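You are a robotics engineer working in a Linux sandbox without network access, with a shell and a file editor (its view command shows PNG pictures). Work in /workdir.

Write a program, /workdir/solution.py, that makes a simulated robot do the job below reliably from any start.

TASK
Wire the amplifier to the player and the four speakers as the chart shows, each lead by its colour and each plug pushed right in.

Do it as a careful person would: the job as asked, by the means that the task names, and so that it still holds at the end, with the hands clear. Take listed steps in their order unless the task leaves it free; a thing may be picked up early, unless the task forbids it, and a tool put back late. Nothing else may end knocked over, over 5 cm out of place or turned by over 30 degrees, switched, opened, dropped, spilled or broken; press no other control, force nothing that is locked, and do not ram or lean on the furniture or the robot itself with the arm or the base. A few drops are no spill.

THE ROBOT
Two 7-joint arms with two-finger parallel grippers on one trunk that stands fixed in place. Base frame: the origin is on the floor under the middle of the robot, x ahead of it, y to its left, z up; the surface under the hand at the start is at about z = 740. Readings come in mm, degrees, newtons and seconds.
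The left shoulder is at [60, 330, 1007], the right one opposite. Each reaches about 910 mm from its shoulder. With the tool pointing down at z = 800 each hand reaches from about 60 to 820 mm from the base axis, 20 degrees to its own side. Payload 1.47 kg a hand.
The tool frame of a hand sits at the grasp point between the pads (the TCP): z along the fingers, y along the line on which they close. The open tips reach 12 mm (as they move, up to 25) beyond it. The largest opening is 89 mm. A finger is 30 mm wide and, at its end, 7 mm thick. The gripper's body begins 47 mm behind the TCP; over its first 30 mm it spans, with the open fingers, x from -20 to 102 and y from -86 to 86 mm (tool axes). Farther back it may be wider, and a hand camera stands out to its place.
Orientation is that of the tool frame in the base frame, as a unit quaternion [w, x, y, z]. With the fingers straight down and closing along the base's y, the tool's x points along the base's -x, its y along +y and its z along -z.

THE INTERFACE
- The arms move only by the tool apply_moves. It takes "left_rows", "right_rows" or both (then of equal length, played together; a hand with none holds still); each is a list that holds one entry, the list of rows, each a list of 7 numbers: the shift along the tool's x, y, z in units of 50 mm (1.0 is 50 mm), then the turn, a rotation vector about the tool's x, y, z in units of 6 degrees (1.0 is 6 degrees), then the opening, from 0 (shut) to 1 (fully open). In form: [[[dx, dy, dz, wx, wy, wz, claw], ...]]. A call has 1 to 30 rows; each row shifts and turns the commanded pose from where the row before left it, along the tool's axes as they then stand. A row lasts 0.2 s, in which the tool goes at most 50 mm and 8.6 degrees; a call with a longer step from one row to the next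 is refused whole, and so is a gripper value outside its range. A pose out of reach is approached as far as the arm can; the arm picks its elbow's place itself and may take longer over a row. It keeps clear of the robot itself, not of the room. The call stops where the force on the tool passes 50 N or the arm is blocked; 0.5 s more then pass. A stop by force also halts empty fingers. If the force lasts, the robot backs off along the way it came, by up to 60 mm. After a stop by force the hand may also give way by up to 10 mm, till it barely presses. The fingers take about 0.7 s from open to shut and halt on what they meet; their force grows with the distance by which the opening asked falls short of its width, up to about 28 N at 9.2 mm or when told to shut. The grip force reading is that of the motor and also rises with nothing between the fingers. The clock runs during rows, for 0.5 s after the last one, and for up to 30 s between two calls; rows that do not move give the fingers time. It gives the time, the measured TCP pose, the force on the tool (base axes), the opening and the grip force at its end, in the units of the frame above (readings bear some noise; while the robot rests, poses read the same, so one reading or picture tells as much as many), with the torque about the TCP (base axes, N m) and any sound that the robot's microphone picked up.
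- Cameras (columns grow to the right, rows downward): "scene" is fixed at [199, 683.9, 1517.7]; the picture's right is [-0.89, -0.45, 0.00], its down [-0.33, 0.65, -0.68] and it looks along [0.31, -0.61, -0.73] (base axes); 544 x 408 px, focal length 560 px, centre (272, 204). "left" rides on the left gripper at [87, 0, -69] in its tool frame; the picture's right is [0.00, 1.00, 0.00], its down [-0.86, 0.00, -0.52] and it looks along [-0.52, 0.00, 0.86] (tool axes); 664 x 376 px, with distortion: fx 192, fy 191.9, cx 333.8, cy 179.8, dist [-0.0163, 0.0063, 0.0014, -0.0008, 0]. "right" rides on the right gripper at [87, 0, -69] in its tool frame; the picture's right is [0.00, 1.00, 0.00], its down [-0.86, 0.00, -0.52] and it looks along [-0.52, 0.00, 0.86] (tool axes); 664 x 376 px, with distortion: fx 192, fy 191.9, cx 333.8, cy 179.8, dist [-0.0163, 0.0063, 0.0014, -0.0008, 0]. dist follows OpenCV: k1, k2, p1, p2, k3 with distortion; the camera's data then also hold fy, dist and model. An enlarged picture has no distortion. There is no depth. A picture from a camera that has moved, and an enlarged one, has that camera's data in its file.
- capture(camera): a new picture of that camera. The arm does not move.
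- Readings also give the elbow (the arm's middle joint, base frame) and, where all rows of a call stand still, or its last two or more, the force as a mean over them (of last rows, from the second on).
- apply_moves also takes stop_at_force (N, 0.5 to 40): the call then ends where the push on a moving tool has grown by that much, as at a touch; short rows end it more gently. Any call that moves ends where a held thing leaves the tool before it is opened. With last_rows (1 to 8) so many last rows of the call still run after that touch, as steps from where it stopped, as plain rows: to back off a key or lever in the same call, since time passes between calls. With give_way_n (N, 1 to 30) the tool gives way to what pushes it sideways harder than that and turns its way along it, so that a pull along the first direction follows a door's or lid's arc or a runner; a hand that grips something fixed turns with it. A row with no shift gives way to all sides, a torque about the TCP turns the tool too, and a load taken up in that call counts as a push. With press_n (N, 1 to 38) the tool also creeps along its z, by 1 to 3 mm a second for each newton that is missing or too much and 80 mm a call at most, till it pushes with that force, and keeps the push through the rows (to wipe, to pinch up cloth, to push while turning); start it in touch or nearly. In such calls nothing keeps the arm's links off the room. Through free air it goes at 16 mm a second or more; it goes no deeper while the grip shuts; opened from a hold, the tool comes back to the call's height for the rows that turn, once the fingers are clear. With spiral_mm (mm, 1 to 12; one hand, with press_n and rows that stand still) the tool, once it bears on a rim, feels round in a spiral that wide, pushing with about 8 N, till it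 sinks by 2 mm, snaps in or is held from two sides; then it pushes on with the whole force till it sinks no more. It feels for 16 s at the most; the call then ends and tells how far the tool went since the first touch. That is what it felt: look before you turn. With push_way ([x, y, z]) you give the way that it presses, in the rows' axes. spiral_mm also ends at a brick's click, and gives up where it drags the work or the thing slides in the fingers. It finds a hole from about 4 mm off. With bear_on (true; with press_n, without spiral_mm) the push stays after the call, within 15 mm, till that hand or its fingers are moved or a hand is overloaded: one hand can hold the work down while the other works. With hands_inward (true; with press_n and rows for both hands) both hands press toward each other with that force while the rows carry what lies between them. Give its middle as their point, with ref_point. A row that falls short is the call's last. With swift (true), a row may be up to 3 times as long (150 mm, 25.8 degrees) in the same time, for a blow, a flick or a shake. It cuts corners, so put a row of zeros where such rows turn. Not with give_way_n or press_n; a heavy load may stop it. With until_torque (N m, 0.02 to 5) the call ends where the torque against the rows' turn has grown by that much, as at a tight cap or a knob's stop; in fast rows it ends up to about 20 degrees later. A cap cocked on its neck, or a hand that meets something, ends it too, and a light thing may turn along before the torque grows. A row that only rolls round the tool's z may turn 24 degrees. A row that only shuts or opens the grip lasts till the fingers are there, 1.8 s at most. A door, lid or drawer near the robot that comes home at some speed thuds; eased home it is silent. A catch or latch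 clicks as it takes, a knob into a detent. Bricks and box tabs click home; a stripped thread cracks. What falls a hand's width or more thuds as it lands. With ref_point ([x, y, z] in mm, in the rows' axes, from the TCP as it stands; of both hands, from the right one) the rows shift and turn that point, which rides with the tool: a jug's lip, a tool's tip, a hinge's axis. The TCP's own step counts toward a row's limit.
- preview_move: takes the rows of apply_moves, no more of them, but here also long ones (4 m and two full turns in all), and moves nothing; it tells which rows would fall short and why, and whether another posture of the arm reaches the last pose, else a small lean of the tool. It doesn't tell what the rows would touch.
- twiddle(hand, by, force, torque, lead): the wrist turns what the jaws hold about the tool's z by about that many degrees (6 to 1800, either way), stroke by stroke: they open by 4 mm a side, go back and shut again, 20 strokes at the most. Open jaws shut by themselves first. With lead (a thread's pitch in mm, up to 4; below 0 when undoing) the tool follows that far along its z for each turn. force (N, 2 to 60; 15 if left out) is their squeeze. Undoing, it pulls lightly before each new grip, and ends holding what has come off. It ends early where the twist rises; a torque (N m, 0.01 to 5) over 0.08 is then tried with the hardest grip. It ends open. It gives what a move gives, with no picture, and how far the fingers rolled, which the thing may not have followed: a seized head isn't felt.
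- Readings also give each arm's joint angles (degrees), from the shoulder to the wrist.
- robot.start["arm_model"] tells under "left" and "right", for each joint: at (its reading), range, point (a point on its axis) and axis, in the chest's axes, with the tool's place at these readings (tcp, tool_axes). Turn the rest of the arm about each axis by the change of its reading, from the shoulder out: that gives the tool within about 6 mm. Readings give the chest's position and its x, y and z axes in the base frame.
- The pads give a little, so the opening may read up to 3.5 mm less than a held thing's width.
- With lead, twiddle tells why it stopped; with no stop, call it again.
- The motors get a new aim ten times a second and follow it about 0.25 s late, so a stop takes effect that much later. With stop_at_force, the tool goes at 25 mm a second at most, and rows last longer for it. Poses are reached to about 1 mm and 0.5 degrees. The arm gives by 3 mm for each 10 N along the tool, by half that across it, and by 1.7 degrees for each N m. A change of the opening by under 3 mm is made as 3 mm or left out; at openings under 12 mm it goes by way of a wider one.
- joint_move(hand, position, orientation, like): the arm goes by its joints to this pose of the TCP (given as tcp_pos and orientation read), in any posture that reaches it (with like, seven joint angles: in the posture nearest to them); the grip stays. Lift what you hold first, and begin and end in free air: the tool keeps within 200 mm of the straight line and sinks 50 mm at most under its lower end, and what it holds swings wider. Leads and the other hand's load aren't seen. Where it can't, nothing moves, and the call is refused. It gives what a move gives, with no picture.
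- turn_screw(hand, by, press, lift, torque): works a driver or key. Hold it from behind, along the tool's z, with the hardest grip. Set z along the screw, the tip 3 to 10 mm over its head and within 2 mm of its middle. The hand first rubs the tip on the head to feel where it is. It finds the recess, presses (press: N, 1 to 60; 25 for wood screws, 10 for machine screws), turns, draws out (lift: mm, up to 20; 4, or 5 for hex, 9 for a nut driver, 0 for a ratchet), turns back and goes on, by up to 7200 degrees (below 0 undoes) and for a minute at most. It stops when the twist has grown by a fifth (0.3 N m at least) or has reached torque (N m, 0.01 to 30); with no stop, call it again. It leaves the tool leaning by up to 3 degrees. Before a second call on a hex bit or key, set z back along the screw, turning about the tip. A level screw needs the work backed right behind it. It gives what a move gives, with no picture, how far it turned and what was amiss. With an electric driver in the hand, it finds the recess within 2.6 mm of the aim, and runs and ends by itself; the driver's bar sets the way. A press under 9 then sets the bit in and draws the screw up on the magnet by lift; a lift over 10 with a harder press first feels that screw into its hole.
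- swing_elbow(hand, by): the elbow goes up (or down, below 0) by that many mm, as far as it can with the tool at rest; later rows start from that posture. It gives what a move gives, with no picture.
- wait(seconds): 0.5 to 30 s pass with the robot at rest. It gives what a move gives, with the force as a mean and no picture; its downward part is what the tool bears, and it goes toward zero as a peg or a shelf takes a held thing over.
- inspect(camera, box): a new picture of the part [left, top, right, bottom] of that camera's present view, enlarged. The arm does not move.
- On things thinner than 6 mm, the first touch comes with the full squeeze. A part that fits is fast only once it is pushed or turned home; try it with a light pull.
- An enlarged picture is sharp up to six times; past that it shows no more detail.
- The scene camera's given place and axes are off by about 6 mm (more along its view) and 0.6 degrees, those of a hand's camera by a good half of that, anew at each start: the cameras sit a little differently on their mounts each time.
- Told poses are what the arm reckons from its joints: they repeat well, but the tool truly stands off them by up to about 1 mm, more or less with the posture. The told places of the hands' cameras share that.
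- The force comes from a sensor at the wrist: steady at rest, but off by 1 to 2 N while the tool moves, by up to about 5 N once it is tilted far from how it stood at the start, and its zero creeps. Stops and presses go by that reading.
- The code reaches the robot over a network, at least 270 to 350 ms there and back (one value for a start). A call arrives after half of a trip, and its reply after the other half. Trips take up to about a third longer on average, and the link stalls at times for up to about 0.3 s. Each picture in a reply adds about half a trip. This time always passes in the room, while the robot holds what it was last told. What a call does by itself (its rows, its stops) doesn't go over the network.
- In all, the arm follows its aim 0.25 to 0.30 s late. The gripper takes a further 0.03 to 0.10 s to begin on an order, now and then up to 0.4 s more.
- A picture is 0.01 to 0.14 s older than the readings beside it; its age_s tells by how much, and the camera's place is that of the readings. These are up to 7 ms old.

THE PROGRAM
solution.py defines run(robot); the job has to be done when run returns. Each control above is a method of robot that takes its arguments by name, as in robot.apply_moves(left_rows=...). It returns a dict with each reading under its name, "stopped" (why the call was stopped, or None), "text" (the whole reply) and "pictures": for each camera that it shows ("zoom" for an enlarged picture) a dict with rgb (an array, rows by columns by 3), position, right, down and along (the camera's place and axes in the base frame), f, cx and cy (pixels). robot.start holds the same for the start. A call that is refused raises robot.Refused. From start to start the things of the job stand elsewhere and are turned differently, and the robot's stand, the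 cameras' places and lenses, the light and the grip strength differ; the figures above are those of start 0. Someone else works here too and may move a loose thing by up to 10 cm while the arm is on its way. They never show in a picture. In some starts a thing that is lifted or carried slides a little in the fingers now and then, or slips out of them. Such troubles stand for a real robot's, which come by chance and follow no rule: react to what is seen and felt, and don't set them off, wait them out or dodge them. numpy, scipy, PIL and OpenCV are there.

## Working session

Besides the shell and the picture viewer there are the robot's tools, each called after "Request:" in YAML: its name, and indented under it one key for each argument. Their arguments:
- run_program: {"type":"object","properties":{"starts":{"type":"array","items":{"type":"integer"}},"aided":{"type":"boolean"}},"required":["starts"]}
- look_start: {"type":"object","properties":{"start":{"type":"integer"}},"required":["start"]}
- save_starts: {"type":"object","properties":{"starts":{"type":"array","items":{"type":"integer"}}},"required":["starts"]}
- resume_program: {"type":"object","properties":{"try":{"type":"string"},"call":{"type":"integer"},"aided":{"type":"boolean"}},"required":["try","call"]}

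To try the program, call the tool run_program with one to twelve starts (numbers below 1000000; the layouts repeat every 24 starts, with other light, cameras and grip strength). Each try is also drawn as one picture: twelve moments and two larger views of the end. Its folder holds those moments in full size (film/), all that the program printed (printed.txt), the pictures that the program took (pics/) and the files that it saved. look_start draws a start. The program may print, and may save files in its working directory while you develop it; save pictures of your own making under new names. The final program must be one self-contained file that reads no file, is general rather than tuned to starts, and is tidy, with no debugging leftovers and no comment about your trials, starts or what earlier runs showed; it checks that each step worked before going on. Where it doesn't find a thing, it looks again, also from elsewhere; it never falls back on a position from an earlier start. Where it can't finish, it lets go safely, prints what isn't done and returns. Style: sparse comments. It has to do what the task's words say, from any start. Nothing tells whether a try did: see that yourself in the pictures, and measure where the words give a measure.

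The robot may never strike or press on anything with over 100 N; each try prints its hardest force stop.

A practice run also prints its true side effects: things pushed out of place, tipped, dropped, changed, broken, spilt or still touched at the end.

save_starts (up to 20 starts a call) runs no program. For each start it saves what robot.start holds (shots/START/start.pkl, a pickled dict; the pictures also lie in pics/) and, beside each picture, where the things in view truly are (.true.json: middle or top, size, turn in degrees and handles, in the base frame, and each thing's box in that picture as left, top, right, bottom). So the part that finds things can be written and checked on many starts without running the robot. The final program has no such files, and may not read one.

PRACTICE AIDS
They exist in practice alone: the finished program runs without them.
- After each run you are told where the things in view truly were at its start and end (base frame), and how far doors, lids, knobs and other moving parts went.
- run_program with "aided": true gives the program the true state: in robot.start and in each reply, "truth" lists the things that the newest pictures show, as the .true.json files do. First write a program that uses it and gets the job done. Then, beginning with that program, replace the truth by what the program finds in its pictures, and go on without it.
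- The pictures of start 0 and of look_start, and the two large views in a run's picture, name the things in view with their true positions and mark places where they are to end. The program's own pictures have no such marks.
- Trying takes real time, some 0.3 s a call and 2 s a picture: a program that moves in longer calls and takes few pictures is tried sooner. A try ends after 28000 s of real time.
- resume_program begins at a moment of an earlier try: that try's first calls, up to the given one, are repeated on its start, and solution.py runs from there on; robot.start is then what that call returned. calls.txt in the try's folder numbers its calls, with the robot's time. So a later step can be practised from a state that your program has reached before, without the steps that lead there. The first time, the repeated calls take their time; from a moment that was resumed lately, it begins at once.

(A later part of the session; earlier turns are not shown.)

```bash
cd /workdir && cat build.sh && ls src tmp runs && wc -l src/*.py && cat src/a_vision.py
```

```text
#!/bin/bash
cd /workdir
if [ "$1" = final ]; then cat src/a_vision.py src/b_hand.py src/c_job.py | grep -v '# DBG$' > solution.py
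else cat src/a_vision.py src/b_hand.py src/c_job.py src/z_dbg.py $1 > solution.py; fi
python -c "import ast;ast.parse(open('solution.py').read())" && wc -l solution.py
runs:
003_start0
004_start0
005_start15
006_start3
007_start0
008_start0
009_start0
010_start6
011_start0
011_start1
011_start10
011_start11
011_start2
011_start3
011_start4
011_start5
011_start6
011_start7
011_start8
011_start9
012_start0
013_start0
014_start0
015_start0
015_start1
015_start10
015_start4
016_start1
017_start1
018_start4

src:
a_vision.py
b_hand.py
c_job.py
z_dbg.py

tmp:
C.npy
CAL.pkl
base.py
calfit.py
calfit2.py
col.py
ds.py
geo.py
kin.py
lib.py
m0.png
m1.png
m2.png
mont.py
only.py
ortho.py
rep.py
sh.py
shape.py
sm.py
smoke.py
t1.py
t2.py
t3.py
vw.py
  402 src/a_vision.py
  214 src/b_hand.py
  613 src/c_job.py
   28 src/z_dbg.py
 1257 total
"""Wire the amplifier to the player and the four speakers. Units: mm, degrees, newtons."""
from dataclasses import dataclass
from functools import lru_cache
from itertools import product

import cv2
import numpy as np
from PIL import Image, ImageDraw, ImageFont
from scipy.ndimage import map_coordinates, maximum_filter1d
from scipy.spatial.transform import Rotation

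TABLE = 740.0
SOCKET_Z = TABLE + 45
DEPTH = 80.0
UP = np.array([0.0, 0.0, 1.0])

# A plug, measured from the middle of its barrel.
RADIUS, BARREL, PIN_TIP, BOOT = 6.0, 13.0, 27.0, 24.0

SPEAKERS = ("FL", "RL", "FR", "RR")
WIDTH = {"AMPLIFIER": 260.0, "PLAYER": 100.0, **dict.fromkeys(SPEAKERS, 70.0)}
HEIGHT = {"AMPLIFIER": 72.0, "PLAYER": 72.0, **dict.fromkeys(SPEAKERS, 100.0)}

# The chart: each lead's two sockets, as (device, offset to the left of its middle).
CHART = {
    "blue": (("AMPLIFIER", 63.0), ("RL", 0.0)),
    "red": (("AMPLIFIER", -21.0), ("PLAYER", -22.0)),
    "white": (("AMPLIFIER", 21.0), ("PLAYER", 22.0)),
    "yellow": (("AMPLIFIER", -63.0), ("FR", 0.0)),
    "green": (("AMPLIFIER", 105.0), ("FL", 0.0)),
    "purple": (("AMPLIFIER", -105.0), ("RR", 0.0)),
}
HUES = {"red": 30, "yellow": 80, "green": 166, "blue": -107, "purple": -57}


# ---------------------------------------------------------------- geometry

def wrap(angle):
    return (angle + 180) % 360 - 180


def unit(v):
    return v / np.linalg.norm(v, axis=-1, keepdims=True)


def heading(yaw, pitch=0.0):
    yaw, pitch = np.broadcast_arrays(np.radians(yaw), np.radians(pitch))
    return np.stack([np.cos(yaw) * np.cos(pitch), np.sin(yaw) * np.cos(pitch), np.sin(pitch)], -1)


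def left_of(yaw):
    return heading(np.add(yaw, 90))


def box(xs, ys, zs):
    return np.array([(x, y, z) for x in xs for y in ys for z in zs], float)


def climb(score, start, spread, rounds=8, count=160):
    """Maximise a vectorised score near start (cross-entropy method)."""
    rng = np.random.default_rng(0)
    best, mean, spread = np.array(start, float), np.array(start, float), np.array(spread, float)
    for _ in range(rounds):
        trials = np.vstack([best, mean, mean + spread * rng.standard_normal((count, len(mean)))])
        values = score(trials)
        elite = trials[np.argsort(-values)[:count // 10]]
        best, mean, spread = elite[0], elite.mean(0), 0.7 * elite.std(0) + 0.3 * spread
    return best, values.max()


@dataclass
class Device:
    name: str
    x: float  # x, y: the middle of the face that bears the sockets
    y: float
    yaw: float

    def point(self, back=0.0, left=0.0, z=TABLE):
        back, left, z = (np.asarray(v, float)[..., None] for v in (back, left, z))
        return np.array([self.x, self.y, 0]) + back * heading(self.yaw) + left * left_of(self.yaw) + z * UP

    def corners(self, z=TABLE):
        half = WIDTH[self.name] / 2
        return self.point([0, 0, DEPTH, DEPTH], [-half, half, half, -half], z)

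    def distance(self, points):
        """Level distance from the footprint, negative inside it."""
        d = points - self.point(DEPTH / 2)
        out = np.abs(np.stack([d @ heading(self.yaw), d @ left_of(self.yaw)], -1))
        out -= [DEPTH / 2, WIDTH[self.name] / 2]
        return np.linalg.norm(np.maximum(out, 0), axis=-1) + np.minimum(out.max(-1), 0)


@dataclass
class Plug:
    pos: np.ndarray
    yaw: float
    pitch: float = 0.0
    score: float = 0.0

    def point(self, ahead):
        return self.pos + np.asarray(ahead, float)[..., None] * heading(self.yaw, self.pitch)

    def distance(self, points):
        """Level distance from the barrel's axis."""
        ahead = np.clip((points - self.pos) @ heading(self.yaw), -BARREL - 5, BARREL + 5)
        return np.linalg.norm((points - self.point(ahead))[..., :2], axis=-1)


# ------------------------------------------------------------------ vision

class View:
    """An undistorted picture with its camera's pose."""

    def __init__(self, picture, shift=(0, 0, 0), turn=(0, 0, 0), cast=(1, 1, 1)):
        self.rgb = cv2.GaussianBlur(np.float32(picture["rgb"]) / np.float32(cast), (0, 0), 0.7)
        self.grey = self.rgb.mean(2)
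        self.origin = np.array(picture["position"]) + shift
        axes = np.array([picture[k] for k in ("right", "down", "along")]).T
        self.axes = axes @ Rotation.from_rotvec(turn, degrees=True).as_matrix()
        self.f = picture["f"]
        self.centre = np.array([picture["cx"], picture["cy"]]) - 0.5
        self.open = np.ones(self.grey.shape, "f4")

    def hide(self, points):
        """Leave what the hull of these points covers out of the search for leads."""
        uv = np.clip(self.project(points), -3000, 3000)
        cv2.fillConvexPoly(self.open, cv2.convexHull(np.int32(uv)), 0)

    def project(self, points):
        d = (points - self.origin) @ self.axes
        return self.f * d[..., :2] / np.maximum(d[..., 2:], 1) + self.centre

    def sees(self, points):
        uv = self.project(points)
        return ((uv > 1) & (uv < np.array(self.grey.shape[::-1]) - 2)).all(-1)

    def sample(self, image, points):
        uv = self.project(points)
        return map_coordinates(image, [uv[..., 1], uv[..., 0]], order=1, mode="nearest")

    def plan(self, image, xs, ys, z):
        """The image as it would lie on a level plane: rows along x, columns along y."""
        grid = np.stack(np.broadcast_arrays(xs[:, None], ys[None], z), -1)
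        uv = np.float32(self.project(grid))
        return cv2.remap(image, uv[..., 0], uv[..., 1], cv2.INTER_LINEAR)

    def along_ray(self, point, z):
        d = point - self.origin
        return self.origin + d * (z - self.origin[2]) / d[2]

    def chroma(self):
        r, g, b = np.moveaxis(self.rgb, 2, 0)
        return (r - g) / 2 ** 0.5, (r + g - 2 * b) / 6 ** 0.5

    def background(self):
        """Brightness of the table round each pixel."""
        small = np.uint8(np.clip(cv2.resize(self.grey, None, fx=0.2, fy=0.2, interpolation=cv2.INTER_AREA), 0, 255))
        usual = np.percentile(small, 80)
        small[small < 0.45 * usual] = 0.9 * usual
        smooth = cv2.GaussianBlur(np.float32(cv2.medianBlur(small, 25)), (0, 0), 2)
        return np.maximum(cv2.resize(smooth, self.grey.shape[::-1]), 0.6 * usual)

    def clutter(self):
        """1 where something other than bare table shows."""
        level = self.background()
        odd = (np.hypot(*self.chroma()) > 0.15 * level) | (np.abs(self.grey / level - 1) > 0.28)
        return np.float32(odd | (self.open < 1))

    def ink(self, colour):
        """How much each pixel looks like that lead, from about 0 to 1."""
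        a, b = self.chroma()
        size, level = np.hypot(a, b), self.background()
        if colour == "white":
            plain = np.clip(2 - size / level / 0.1, 0, 1)
            return np.clip((self.grey / level - 1) / 0.3, -0.3, 1) * plain * self.open
        off = np.abs(wrap(np.degrees(np.arctan2(b, a)) - HUES[colour]))
        return np.clip(size / level / 0.35, 0, 1) * np.clip((24 - off) / 10, 0, 1) * self.open

    def inks(self, colours):
        """1 where any of these leads shows."""
        return np.float32(np.max([self.ink(colour) for colour in colours], 0) > 0.6)


def finger_outline(width):
    """Points just inside and just outside the open fingers' outline, in the tool frame."""
    h = width / 2
    edges = (((15, h + 3, 11), (15, h + 6, 11), (0.6, 0, 0.7)),
             ((-9, h, 11), (10, h, 11), (0, -0.8, 0.3)),
             ((-14.8, h, 1), (-14.8, h, 8), (0, -0.9, 0)),
             ((15.6, h + 7, -3), (15.6, h + 7, 9), (0, 0.9, 0)))
    points = np.vstack([np.linspace(a, b, 10) for a, b, _ in edges])
    normals = np.repeat([n for _, _, n in edges], 10, 0)
    points, normals = (np.vstack([v, v * [1, -1, 1]]) for v in (points, normals))
    return points, normals


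def fit_camera(picture, tcp, frame, width):
    """From where a camera's own fingers show: its true offset (tool frame), its roll, its colour cast,
    and the contrast of the faintest edge."""
    view = View(picture)
    points, normals = (v @ frame.T for v in finger_outline(width))
    level = np.percentile(view.grey, 75)

    def contrast(trials, reach):
        seen = tcp + points - (trials[:, :3] @ frame.T)[:, None] - view.origin
        seen -= np.radians(trials[:, 3, None, None]) * np.cross(view.axes[:, 2], seen)
        step = [view.sample(view.grey, view.origin + seen + k * reach * normals) for k in (1, -1)]
        return np.clip((step[0] - step[1]) / level, -0.2, 0.8)

    grid = np.mgrid[-12:13:1.5, -12:13:1.5, -14:15:1.5, 0:1].reshape(4, -1).T
    best = grid[contrast(grid, 1.5).mean(1).argmax()]
    best, _ = climb(lambda t: contrast(t, 0.8).mean(1), best, (1, 1, 1, 0.3))
    best, _ = climb(lambda t: contrast(t, 0.35).mean(1), best, (0.4, 0.4, 0.4, 0.2))
    table = view.rgb[(view.grey > 0.8 * level) & (view.grey < 1.1 * level)]
    cast = np.median(table / table.mean(1, keepdims=True), 0)
    return best[:3], (0, 0, best[3]), cast, contrast(best[None], 0.6).reshape(8, -1).mean(1).min()


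def lettering(text, width, height):
    canvas = Image.new("L", (800, 160))
    ImageDraw.Draw(canvas).text((20, 20), text, 255, ImageFont.load_default(100), stroke_width=3)
    return np.float32(canvas.crop(canvas.getbbox()).resize((width, height), Image.LANCZOS)) / 255


@lru_cache(None)
def top_pattern(name):
    """A device's top, at 1 pixel a mm: rows run back from the face, columns to the left."""
    speaker = name in SPEAKERS
    top = np.zeros((4 * 76, 4 * 64) if speaker else (4 * 28, 4 * 88), "f4")
    top[4 * 56:] = 0.7
    text = lettering(name, *{"AMPLIFIER": (276, 38), "PLAYER": (198, 38)}.get(name, (112, 64)))
    row, col = (105 if speaker else 58) - text.shape[0] // 2, (top.shape[1] - text.shape[1]) // 2 - 3 * speaker
    top[row:row + text.shape[0], col:col + text.shape[1]] = text[::-1, ::-1]
    return cv2.resize(cv2.GaussianBlur(top, (0, 0), 2.5), None, fx=0.25, fy=0.25, interpolation=cv2.INTER_AREA)


def fit_device(view, guess, label_only=False):
    """Refine a device's place by its top. Also gives the match, 1 at best."""
    top = top_pattern(guess.name)
    back, left = np.indices(top.shape) + np.array([0.5, 0.5 - top.shape[1] / 2])[:, None, None]
    busy = np.abs(cv2.Laplacian(cv2.blur(top, (3, 3)), -1)) > 0.005
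    keep = (busy | (np.arange(top.size).reshape(top.shape) % 5 == 0)) & (back > 4)
    if label_only:
        keep = (np.abs(back - 26) < 11) & (np.abs(left) < 18)
    back, left, model = back[keep], left[keep], unit(top[keep] - top[keep].mean())
    z = TABLE + HEIGHT[guess.name]

    def score(trials):
        seen = view.sample(view.grey, np.array([Device(guess.name, *t).point(back, left, z) for t in trials]))
        seen -= seen.mean(1, keepdims=True)
        return seen @ model / (np.linalg.norm(seen, axis=1) + 1)

    best, quality = climb(score, (guess.x, guess.y, guess.yaw), (0.8, 0.8, 1.5), 6, 50)
    return Device(guess.name, *best), quality


def match_turned(plan, pattern, anchor, yaws, count, normalise=False):
    """The best matches of a pattern in a plan, as (value, row, column, yaw) of its anchor pixel."""
    reach = int(np.hypot(*np.maximum(anchor, np.subtract(pattern.shape, anchor)))) + 1
    best, best_yaw = np.full(plan.shape, -9, "f4"), np.zeros(plan.shape)
    for yaw in yaws:
        turn = cv2.getRotationMatrix2D(anchor[::-1], yaw, 1)
        turn[:, 2] += reach - np.array(anchor[::-1])
        kernel, mask = (cv2.warpAffine(a, turn, (2 * reach + 1,) * 2) for a in (pattern, np.ones_like(pattern)))
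        value = cv2.filter2D(plan, -1, kernel)
        if normalise:
            mean, square = (cv2.filter2D(a, -1, mask / pattern.size) for a in (plan, plan ** 2))
            value = (value / pattern.size - mean * pattern.mean()) / pattern.std()
            value /= np.sqrt(np.maximum(square - mean ** 2, 200))
        best_yaw[value > best] = yaw
        best = np.maximum(best, value)
    found = []
    for _ in range(count):
        row, col = np.unravel_index(best.argmax(), best.shape)
        found.append((float(best[row, col]), row, col, best_yaw[row, col]))
        cv2.circle(best, (int(col), int(row)), 30 if normalise else 11, -9, -1)
    return found


def find_devices(view, xs, ys):
    """The devices whose tops show whole in the view: name -> (device, match)."""
    found = {}
    for kind in ("AMPLIFIER", "PLAYER", "RL"):
        top, z = top_pattern(kind), TABLE + HEIGHT[kind]
        anchor = ((top.shape[0] - 1) / 2, (top.shape[1] - 1) / 2)
        yaws, count = (range(-48, 49, 8), 4) if kind in SPEAKERS else (range(-30, 31, 4), 2)
        for value, row, col, yaw in match_turned(view.plan(view.grey, xs, ys, z), top, anchor, yaws, count, True):
            if value < 0.55:
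                break
            x, y, _ = np.array([xs[row], ys[col], 0]) - top.shape[0] / 2 * heading(yaw)
            device, quality = fit_device(view, Device(kind, x, y, yaw))
            if kind in SPEAKERS and quality > 0.7:
                labels = {name: fit_device(view, Device(name, device.x, device.y, device.yaw), True)[1]
                          for name in SPEAKERS}
                device.name = max(labels, key=labels.get)
                device, quality = fit_device(view, device)
                quality = min(quality, labels[device.name])
            whole = view.sees(device.point([5, 5, top.shape[0] - 12], [-30, 30, 0], z)).all()
            if whole and quality > max(0.76, found.get(device.name, (0, 0))[1]):
                found[device.name] = device, quality
    return found


@lru_cache(None)
def plug_pattern():
    ahead, side = np.mgrid[-40:31, -15:16]
    side = np.abs(side)
    parts = ((1.0, (np.abs(ahead) <= 12) & (side <= 4)),
             (0.25, (ahead <= -16) & (ahead >= -32) & (side <= 1)),
             (-0.6, (np.abs(ahead) <= 12) & (side >= 10) & (side <= 12)),
             (-0.3, (ahead <= -19) & (ahead >= -30) & (side >= 6) & (side <= 8)),
             (-0.6, (ahead >= 19) & (ahead <= 26) & (side <= 6)))
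    return np.float32(sum(weight * part / part.sum() for weight, part in parts))


def find_plugs(view, colour, xs, ys):
    """Things shaped like a plug of that colour, best first, placed as if they lay on the table."""
    z = TABLE + RADIUS
    plan = view.plan(view.ink(colour), xs, ys, z)
    plugs = []
    for value, row, col, yaw in match_turned(plan, plug_pattern(), (40, 15), range(0, 360, 10), 6):
        plug = Plug(np.array([xs[row], ys[col], z]), wrap(yaw), 0.0, value)
        if value > 0.72 and all(other.distance(plug.pos) > 9 for other in plugs):
            plugs.append(plug)
    return plugs


def lies_under(view, colour, plug):
    """Whether another lead crosses over the plug: it then shows on the plug and on both sides of it."""
    foreign, line = view.inks(set(CHART) - {colour}), plug.point(np.arange(-BOOT - 10, PIN_TIP + 10))
    left, middle, right = (view.sample(foreign, line + side * left_of(plug.yaw)) for side in (9, 0, -9))
    flanks = np.minimum(maximum_filter1d(left, 21), maximum_filter1d(right, 21))
    return np.minimum(middle, flanks)[10:-10].max() > 0.5


def barrel_outline(origin, trials):
    """Points on the barrel's outline as seen from origin, and the way out at each."""
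    pos, axis = trials[:, None, :3], heading(trials[:, 3], trials[:, 4])[:, None]
    sight = unit(pos - origin)
    side = unit(np.cross(axis, sight))
    rise = np.cross(axis, side) * np.sign((axis * sight).sum(-1, keepdims=True))
    along = np.linspace(-11, 11, 10)[:, None]
    front, rear = np.linspace(-0.8, 0.8, 10)[:, None], np.array([-0.8, -0.72, 0.72, 0.8])[:, None]
    parts = [(along * axis + k * RADIUS * side, k * side) for k in (1, -1)]
    for end, across in ((1, front), (-1, rear)):
        rim = RADIUS * (across * side + end * np.sqrt(1 - across ** 2) * rise)
        parts.append((end * BARREL * axis + rim, end * axis))
    return (pos + np.concatenate([p for p, _ in parts], 1),
            np.concatenate([np.broadcast_to(n, p.shape) for p, n in parts], 1))


def fit_plug(views, colour, guess, spread):
    inks = [view.ink(colour) for view in views]

    def score(trials, reach):
        total = -0.0002 * np.abs(trials[:, 4])
        for view, ink in zip(views, inks):
            points, out = barrel_outline(view.origin, trials)
            total += (view.sample(ink, points - reach * out) - view.sample(ink, points + reach * out)).mean(1)
        return total / len(views)

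    best, _ = climb(lambda t: score(t, 1.6), (*guess.pos, guess.yaw, guess.pitch), spread)
    best, quality = climb(lambda t: score(t, 0.6), best, 0.35 * np.array(spread))
    return Plug(best[:3], wrap(best[3]), best[4], quality)


def crossing(lines):
    """The point nearest to lines given as (point, direction)."""
    weights = [np.eye(3) - np.outer(unit(d), unit(d)) for _, d in lines]
    return np.linalg.solve(sum(weights), sum(w @ p for w, (p, _) in zip(weights, lines)))


def fit_socket(view, guess, yaw, visible=None):
    """The middle of the ring near guess, on its level, and how clearly it shows."""
    angles = np.linspace(0, 2 * np.pi, 48, endpoint=False)[:, None]
    spokes = np.cos(angles) * left_of(yaw) + np.sin(angles) * UP
    spokes, radii = np.vstack([spokes, spokes[::3]]), np.repeat([8.1, 2.8], [48, 16])[:, None]
    steps = np.array([heading(yaw), left_of(yaw)])
    image = np.log(view.grey + 10)

    def score(trials):
        middle = guess + (trials @ steps)[:, None]
        inner, ring, outer = (view.sample(image, middle + (radii + d) * spokes) for d in (-1.2, 0, 1.2))
        weight = np.ones(ring.shape) if visible is None else visible(middle + radii * spokes)
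        return (np.clip(ring - np.maximum(inner, outer), -0.1, 0.25) * weight).sum(1) / (weight.sum(1) + 8) / 0.25

    grid = np.mgrid[-12:12.1:0.6, -8:8.1:0.5].reshape(2, -1).T
    best, quality = climb(score, grid[score(grid).argmax()], (0.5, 0.4), 3, 60)
    return guess + best @ steps, quality


def barrel_end(view, colour, top, way, offsets):
    """How far along way from top the barrel's colour ends, seen against a dark panel."""
    a, b = view.chroma()
    hue = np.radians(HUES.get(colour, 0))
    image = view.grey if colour == "white" else a * np.cos(hue) + b * np.sin(hue)
    across = np.array([-2.8, -2.2, 2.2, 2.8])[:, None]
    rim = top + across * np.cross(UP, way) - across ** 2 / (2 * RADIUS) * UP
    before, after = (view.sample(image, rim + (offsets[:, None, None] + d) * way).mean(1) for d in (-0.8, 0.8))
    drop = (before - after) / (np.abs(before).max() + 5)
    return offsets[drop.argmax()], drop.max()
```

```bash
cd /workdir && cat src/b_hand.py && cat src/z_dbg.py
```

```text
# ------------------------------------------------------------------- hands

FULL_OPENING = 88.9
SAFE_Z = TABLE + 150


class Setback(Exception):
    """A step did not work; the caller lets go, looks again and tries anew."""


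def tool_frame(yaw, pitch=0.0, roll=0.0):
    """Fingers down, the camera behind; a held plug points along yaw and pitch."""
    return Rotation.from_euler("ZYX", [yaw, -pitch, roll], degrees=True).as_matrix() * [-1, 1, -1]


def finger_reach(opening):
    """How far the fingertips stand beyond the TCP."""
    return np.sqrt(55 ** 2 - (opening / 2 - 9) ** 2) - 30


@lru_cache(None)
def hand_outline(opening):
    """Points on the outside of the fingers, their links, the body and the camera, in the tool frame."""
    finger, link = opening / 2 + 13, 52.5 + 0.41 * opening
    parts = [box((-16, 0, 16), (-finger, finger), (20, -15)), box((-25, 0, 25), (-50, 0, 50), [-45]),
             box([-57], (-18, 18), [-80]), box((80, 112), (-22, 22), [-58])]
    parts += [box((-10, 10), (-y, y), [z]) for y, z in np.linspace((finger, -18), (link, -37), 7)]
    return np.vstack(parts)


class Hand:
    """One arm. Its yaw is not wrapped, as the wrist has a little under one turn of travel."""

    def __init__(self, robot, side):
        self.robot, self.side, self.sign = robot, side, 1 if side == "left" else -1
        self.reply = robot.start
        self.shoulder = np.add(robot.start["chest position"], robot.start["arm_model"][side]["point"][0])
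        self.lens = robot.start["pictures"][side]
        self.mount = (self.frame.T @ (self.lens["position"] - self.pos),
                      self.frame.T @ np.array([self.lens[k] for k in ("right", "down", "along")]).T)
        self.shift, self.skew, self.cast = np.zeros(3), (0, 0, 0), (1, 1, 1)
        self.opening = FULL_OPENING
        self.resume()

    def reading(self, name):
        return np.array(self.reply[f"{self.side}_{name}"])

    @property
    def pos(self):
        return self.reading("tcp_pos")

    @property
    def frame(self):
        return Rotation.from_quat(np.roll(self.reading("orientation"), -1)).as_matrix()

    @property
    def width(self):
        return float(self.reading("grip_width"))

    def resume(self):
        """Go on from where the tool really is."""
        self.aim, self.aim_frame = self.pos, self.frame
        rough = self.bearing(self.pos) + self.sign * (self.reading("joint angles")[6] + 180)
        yaw, dip, self.roll = Rotation.from_matrix(self.frame * [-1, 1, -1]).as_euler("ZYX", degrees=True)
        self.yaw, self.pitch = rough + wrap(yaw - rough), -dip

    def bearing(self, pos):
        return np.degrees(np.arctan2(pos[1] - self.shoulder[1], pos[0] - self.shoulder[0]))

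    def wrist(self, pos, yaw):
        """The last joint's angle at this pose, were the elbow straight up."""
        return self.sign * (yaw - self.bearing(pos)) - 180

    def strain(self, pos, yaw):
        """0 for an easy pose, 1 at the limit of the arm's stretch or of its wrist."""
        stretch = (np.linalg.norm((pos - self.shoulder)[:2]) - 560) / 130
        return max(stretch, 0) + max(abs(self.wrist(pos, yaw)) - 180, 0) / 33

    def settle(self):
        """Rows are steps from the last aim, which is not told: keep its estimate near the readings."""
        miss = self.pos - self.aim
        turn = Rotation.from_matrix(self.aim_frame.T @ self.frame).as_rotvec()
        self.aim = self.aim + miss * (1.0 if np.linalg.norm(miss) > 2 else 0.4)
        share = 1.0 if np.degrees(np.linalg.norm(turn)) > 1 else 0.3
        self.aim_frame = self.aim_frame @ Rotation.from_rotvec(share * turn).as_matrix()

    def play(self, rows, **options):
        """Run rows; False if they were cut short."""
        for first in range(0, len(rows), 30):
            self.reply = self.robot.apply_moves(**{f"{self.side}_rows": [rows[first:first + 30]]}, **options)
            cut_short = bool(self.reply["stopped"]) or "out of reach" in self.reply["text"]
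            trace(self, rows, options)  # DBG
            if cut_short or "press_n" in options:
                self.resume()
                return not cut_short
        if np.any(np.array(rows)[:, :6]) and np.linalg.norm(self.reading("ft_force")) < 3:
            self.settle()
        return True

    def move(self, pos=None, yaw=None, pitch=None, roll=None, opening=None, step=45.0, **options):
        """Go in a straight line, step mm a row. False if the move was cut short."""
        pos = self.aim if pos is None else np.array(pos, float)
        present = self.yaw, self.pitch, self.roll
        angles = np.array([old if new is None else new for old, new in zip(present, (yaw, pitch, roll))])
        self.opening = self.opening if opening is None else opening
        turn = angles - present
        count = int(max(1, np.ceil(np.linalg.norm(pos - self.aim) / step), np.ceil(np.linalg.norm(turn) / 7)))
        rows, shift, frame = [], (pos - self.aim) / count, self.aim_frame
        for i in range(count - 1, -1, -1):
            ahead = tool_frame(*(angles - turn * i / count))
            spin = Rotation.from_matrix(frame.T @ ahead).as_rotvec(degrees=True)
            rows.append(np.r_[frame.T @ shift / 50, spin / 6, self.opening / FULL_OPENING].tolist())
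            frame = ahead
        self.aim, self.aim_frame, (self.yaw, self.pitch, self.roll) = pos, frame, angles
        return self.play(rows, **options)

    def go(self, *target, **options):
        if not self.move(*target, **options):
            raise Setback(f"the {self.side} hand was held up")

    def feel(self, *target, force=6, **options):
        """A slow move that ends at a touch: for all moves among the things."""
        self.go(*target, step=5, stop_at_force=force, **options)

    def stay(self, rows=1, opening=None, **options):
        self.opening = self.opening if opening is None else opening
        return self.play([[0.0] * 6 + [self.opening / FULL_OPENING]] * rows, **options)

    def rise(self, z=SAFE_Z):
        if self.aim[2] < z - 1:
            self.move([*self.aim[:2], z])

    def set_posture(self, pos, yaw):
        """Well back from the things, lean the elbow the way that gives the wrist more travel.
        This also keeps the shoulder's first and third joints out of line."""
        lean = 1 if self.sign * yaw > 180 else -1
        joints = self.reading("joint angles")
        if abs(yaw - self.yaw) < 140 and lean * joints[1] < -20 and 25 < joints[2] < 140 and joints[0] > -160:
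            return
        station = np.array([360, np.clip(pos[1], *(self.shoulder[1] + (-300, 300))), TABLE + 230])
        yaw = self.easy_yaw(station, yaw)
        self.move([min(self.aim[0], 420), self.aim[1], max(self.aim[2], TABLE + 210)], pitch=0, roll=0)
        like = [-self.sign * self.bearing(station) - 80, -40 * lean, 80, 135, 40 * lean, 65,
                self.wrist(station, yaw) - 28 * lean]
        try:
            self.reply = self.robot.joint_move(
                hand=self.side, position=station.tolist(), like=[float(v) for v in like],
                orientation=np.roll(Rotation.from_matrix(tool_frame(yaw)).as_quat(), 1).tolist())
        except self.robot.Refused as refusal:
            note("REFUSED", refusal)  # DBG
            self.go(station, yaw, 0, 0)
        self.resume()
        trace(self, [], "JM")  # DBG

    def travel(self, pos, yaw, pitch=0.0, opening=None):
        """Take the empty hand over the tops of the things to a pose."""
        self.rise(min(SAFE_Z, pos[2]))
        self.set_posture(pos, yaw)
        self.go(pos, yaw, pitch, 0, opening)

    def easy_yaw(self, pos, yaw):
        """The nearest yaw that leaves the wrist off its stops."""
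        middle = self.bearing(pos) + 180 * self.sign
        return float(np.clip(yaw, middle - 188, middle + 188))

    def forward_yaw(self, pos):
        """An easy yaw that faces the devices."""
        options = [self.easy_yaw(pos, turn) for turn in (0, 360 * self.sign)]
        return min(options, key=lambda yaw: max(abs(wrap(yaw)), 22) + abs(yaw - self.yaw) / 100)

    def park(self):
        pos = self.shoulder + [310, 150 * self.sign, 30]
        if np.linalg.norm(self.aim - pos) > 40:
            self.rise()
            self.move(pos, self.easy_yaw(pos, self.yaw), 0, 0)

    def picture(self, points):
        """An enlarged picture that takes in these points."""
        seen = ((np.array(points) - self.pos) @ self.frame - self.mount[0] - self.shift) @ self.mount[1]
        uv = self.lens["f"] * seen[:, :2] / np.maximum(seen[:, 2:], 20) + (self.lens["cx"], self.lens["cy"])
        whole = np.array(self.lens["rgb"].shape[1::-1])
        uv = np.clip(uv, 0, whole)
        size = whole * np.clip((np.ptp(uv, axis=0) / whole).max(), 1 / 6, 1)
        corner = np.clip((uv.min(0) + uv.max(0) - size) / 2, 0, whole - size)
        return self.robot.inspect(camera=self.side, box=[int(v) for v in (*corner, *(corner + size))])["pictures"]["zoom"]

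    def look(self, points):
        picture = self.picture(points)
        keep(self, picture)  # DBG
        return View(picture, self.frame @ self.shift, self.skew, self.cast)

    def calibrate(self):
        """Find the camera's true place from the open fingers, seen against the table."""
        fits = []
        for x, y in ((335, 130), (310, 220), (350, 40), (290, 100), (370, 180)):
            pos = np.array([x, y * self.sign + 60, TABLE + 165])
            self.travel(pos, self.forward_yaw(pos), -26, FULL_OPENING)
            around = self.pos + box((-28, 28), (-62, 62), (0, 18)) @ self.frame.T
            fits.append(fit_camera(self.picture(around), self.pos, self.frame, self.width))
            note("calibrated", self.side, fits[-1])  # DBG
            if fits[-1][3] > 0.25:
                break
        self.shift, self.skew, self.cast, _ = max(fits, key=lambda fit: fit[3])

    def between_fingers(self, view):
        """A test of whether points show through the gap between the fingers."""
        eye, frame, pos, half = (view.origin - self.pos) @ self.frame, self.frame, self.pos, self.width / 2

        def visible(points):
            sight = (points - pos) @ frame - eye
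            return np.abs(eye[1] + sight[..., 1] * (-15 - eye[0]) / sight[..., 0]) < half - 0.8
        return visible


import time as _time, pickle as _pickle
_T0 = _time.time()
_N = [0, 0.0]
def _f(v):
    if isinstance(v, (float, np.floating)): return '%.2f' % v if abs(v) < 3 else '%.1f' % v
    if isinstance(v, dict): return ' '.join('%s%s' % (k, _f(x)) for k, x in v.items())
    if isinstance(v, Plug): return _f([v.pos, v.yaw, v.pitch, v.score])
    if isinstance(v, (list, tuple, np.ndarray)): return '(' + ','.join(_f(x) for x in v) + ')'
    return str(v)
def _log(s):
    with open('log.txt', 'a') as f: f.write(s + '\n')
def note(*a):
    _log('[%d] ' % _N[1] + ' '.join(_f(v) for v in a))
def trace(h, rows, options):
    r = h.reply; _N[1] = r['time_s']
    odd = [l[:150] for l in r['text'].split('\n') if not l.startswith(('left_', 'right_', 'chest', 'time_s')) and 'allow a turn' not in l and 'stops so far' not in l]
    _log('    %s t%.0f n%d aim%s yaw%.0f/%.0f/%.0f at%s F%s T%s w%.1f j%s %s %s' % (h.side[0], r['time_s'], len(rows), _f(h.aim), h.yaw, h.pitch, h.roll, _f(h.pos), _f(h.reading('ft_force')), _f(h.reading('ft_torque')), h.width,
         ','.join('%.0f' % v for v in h.reading('joint angles')), options or '', odd or ''))
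def keep(h, picture):
    _N[0] += 1
    p = dict(picture); p['rgb'] = cv2.imencode('.png', picture['rgb'])[1]
    with open('views.pkl', 'ab') as f: _pickle.dump((_N[0], p, h.frame @ h.shift, h.skew, h.cast, h.pos, h.frame, h.width, h.side), f)
    _log('    view %d' % _N[0])
def print(*a):
    import builtins
    _log('!! ' + ' '.join(map(str, a)))
```

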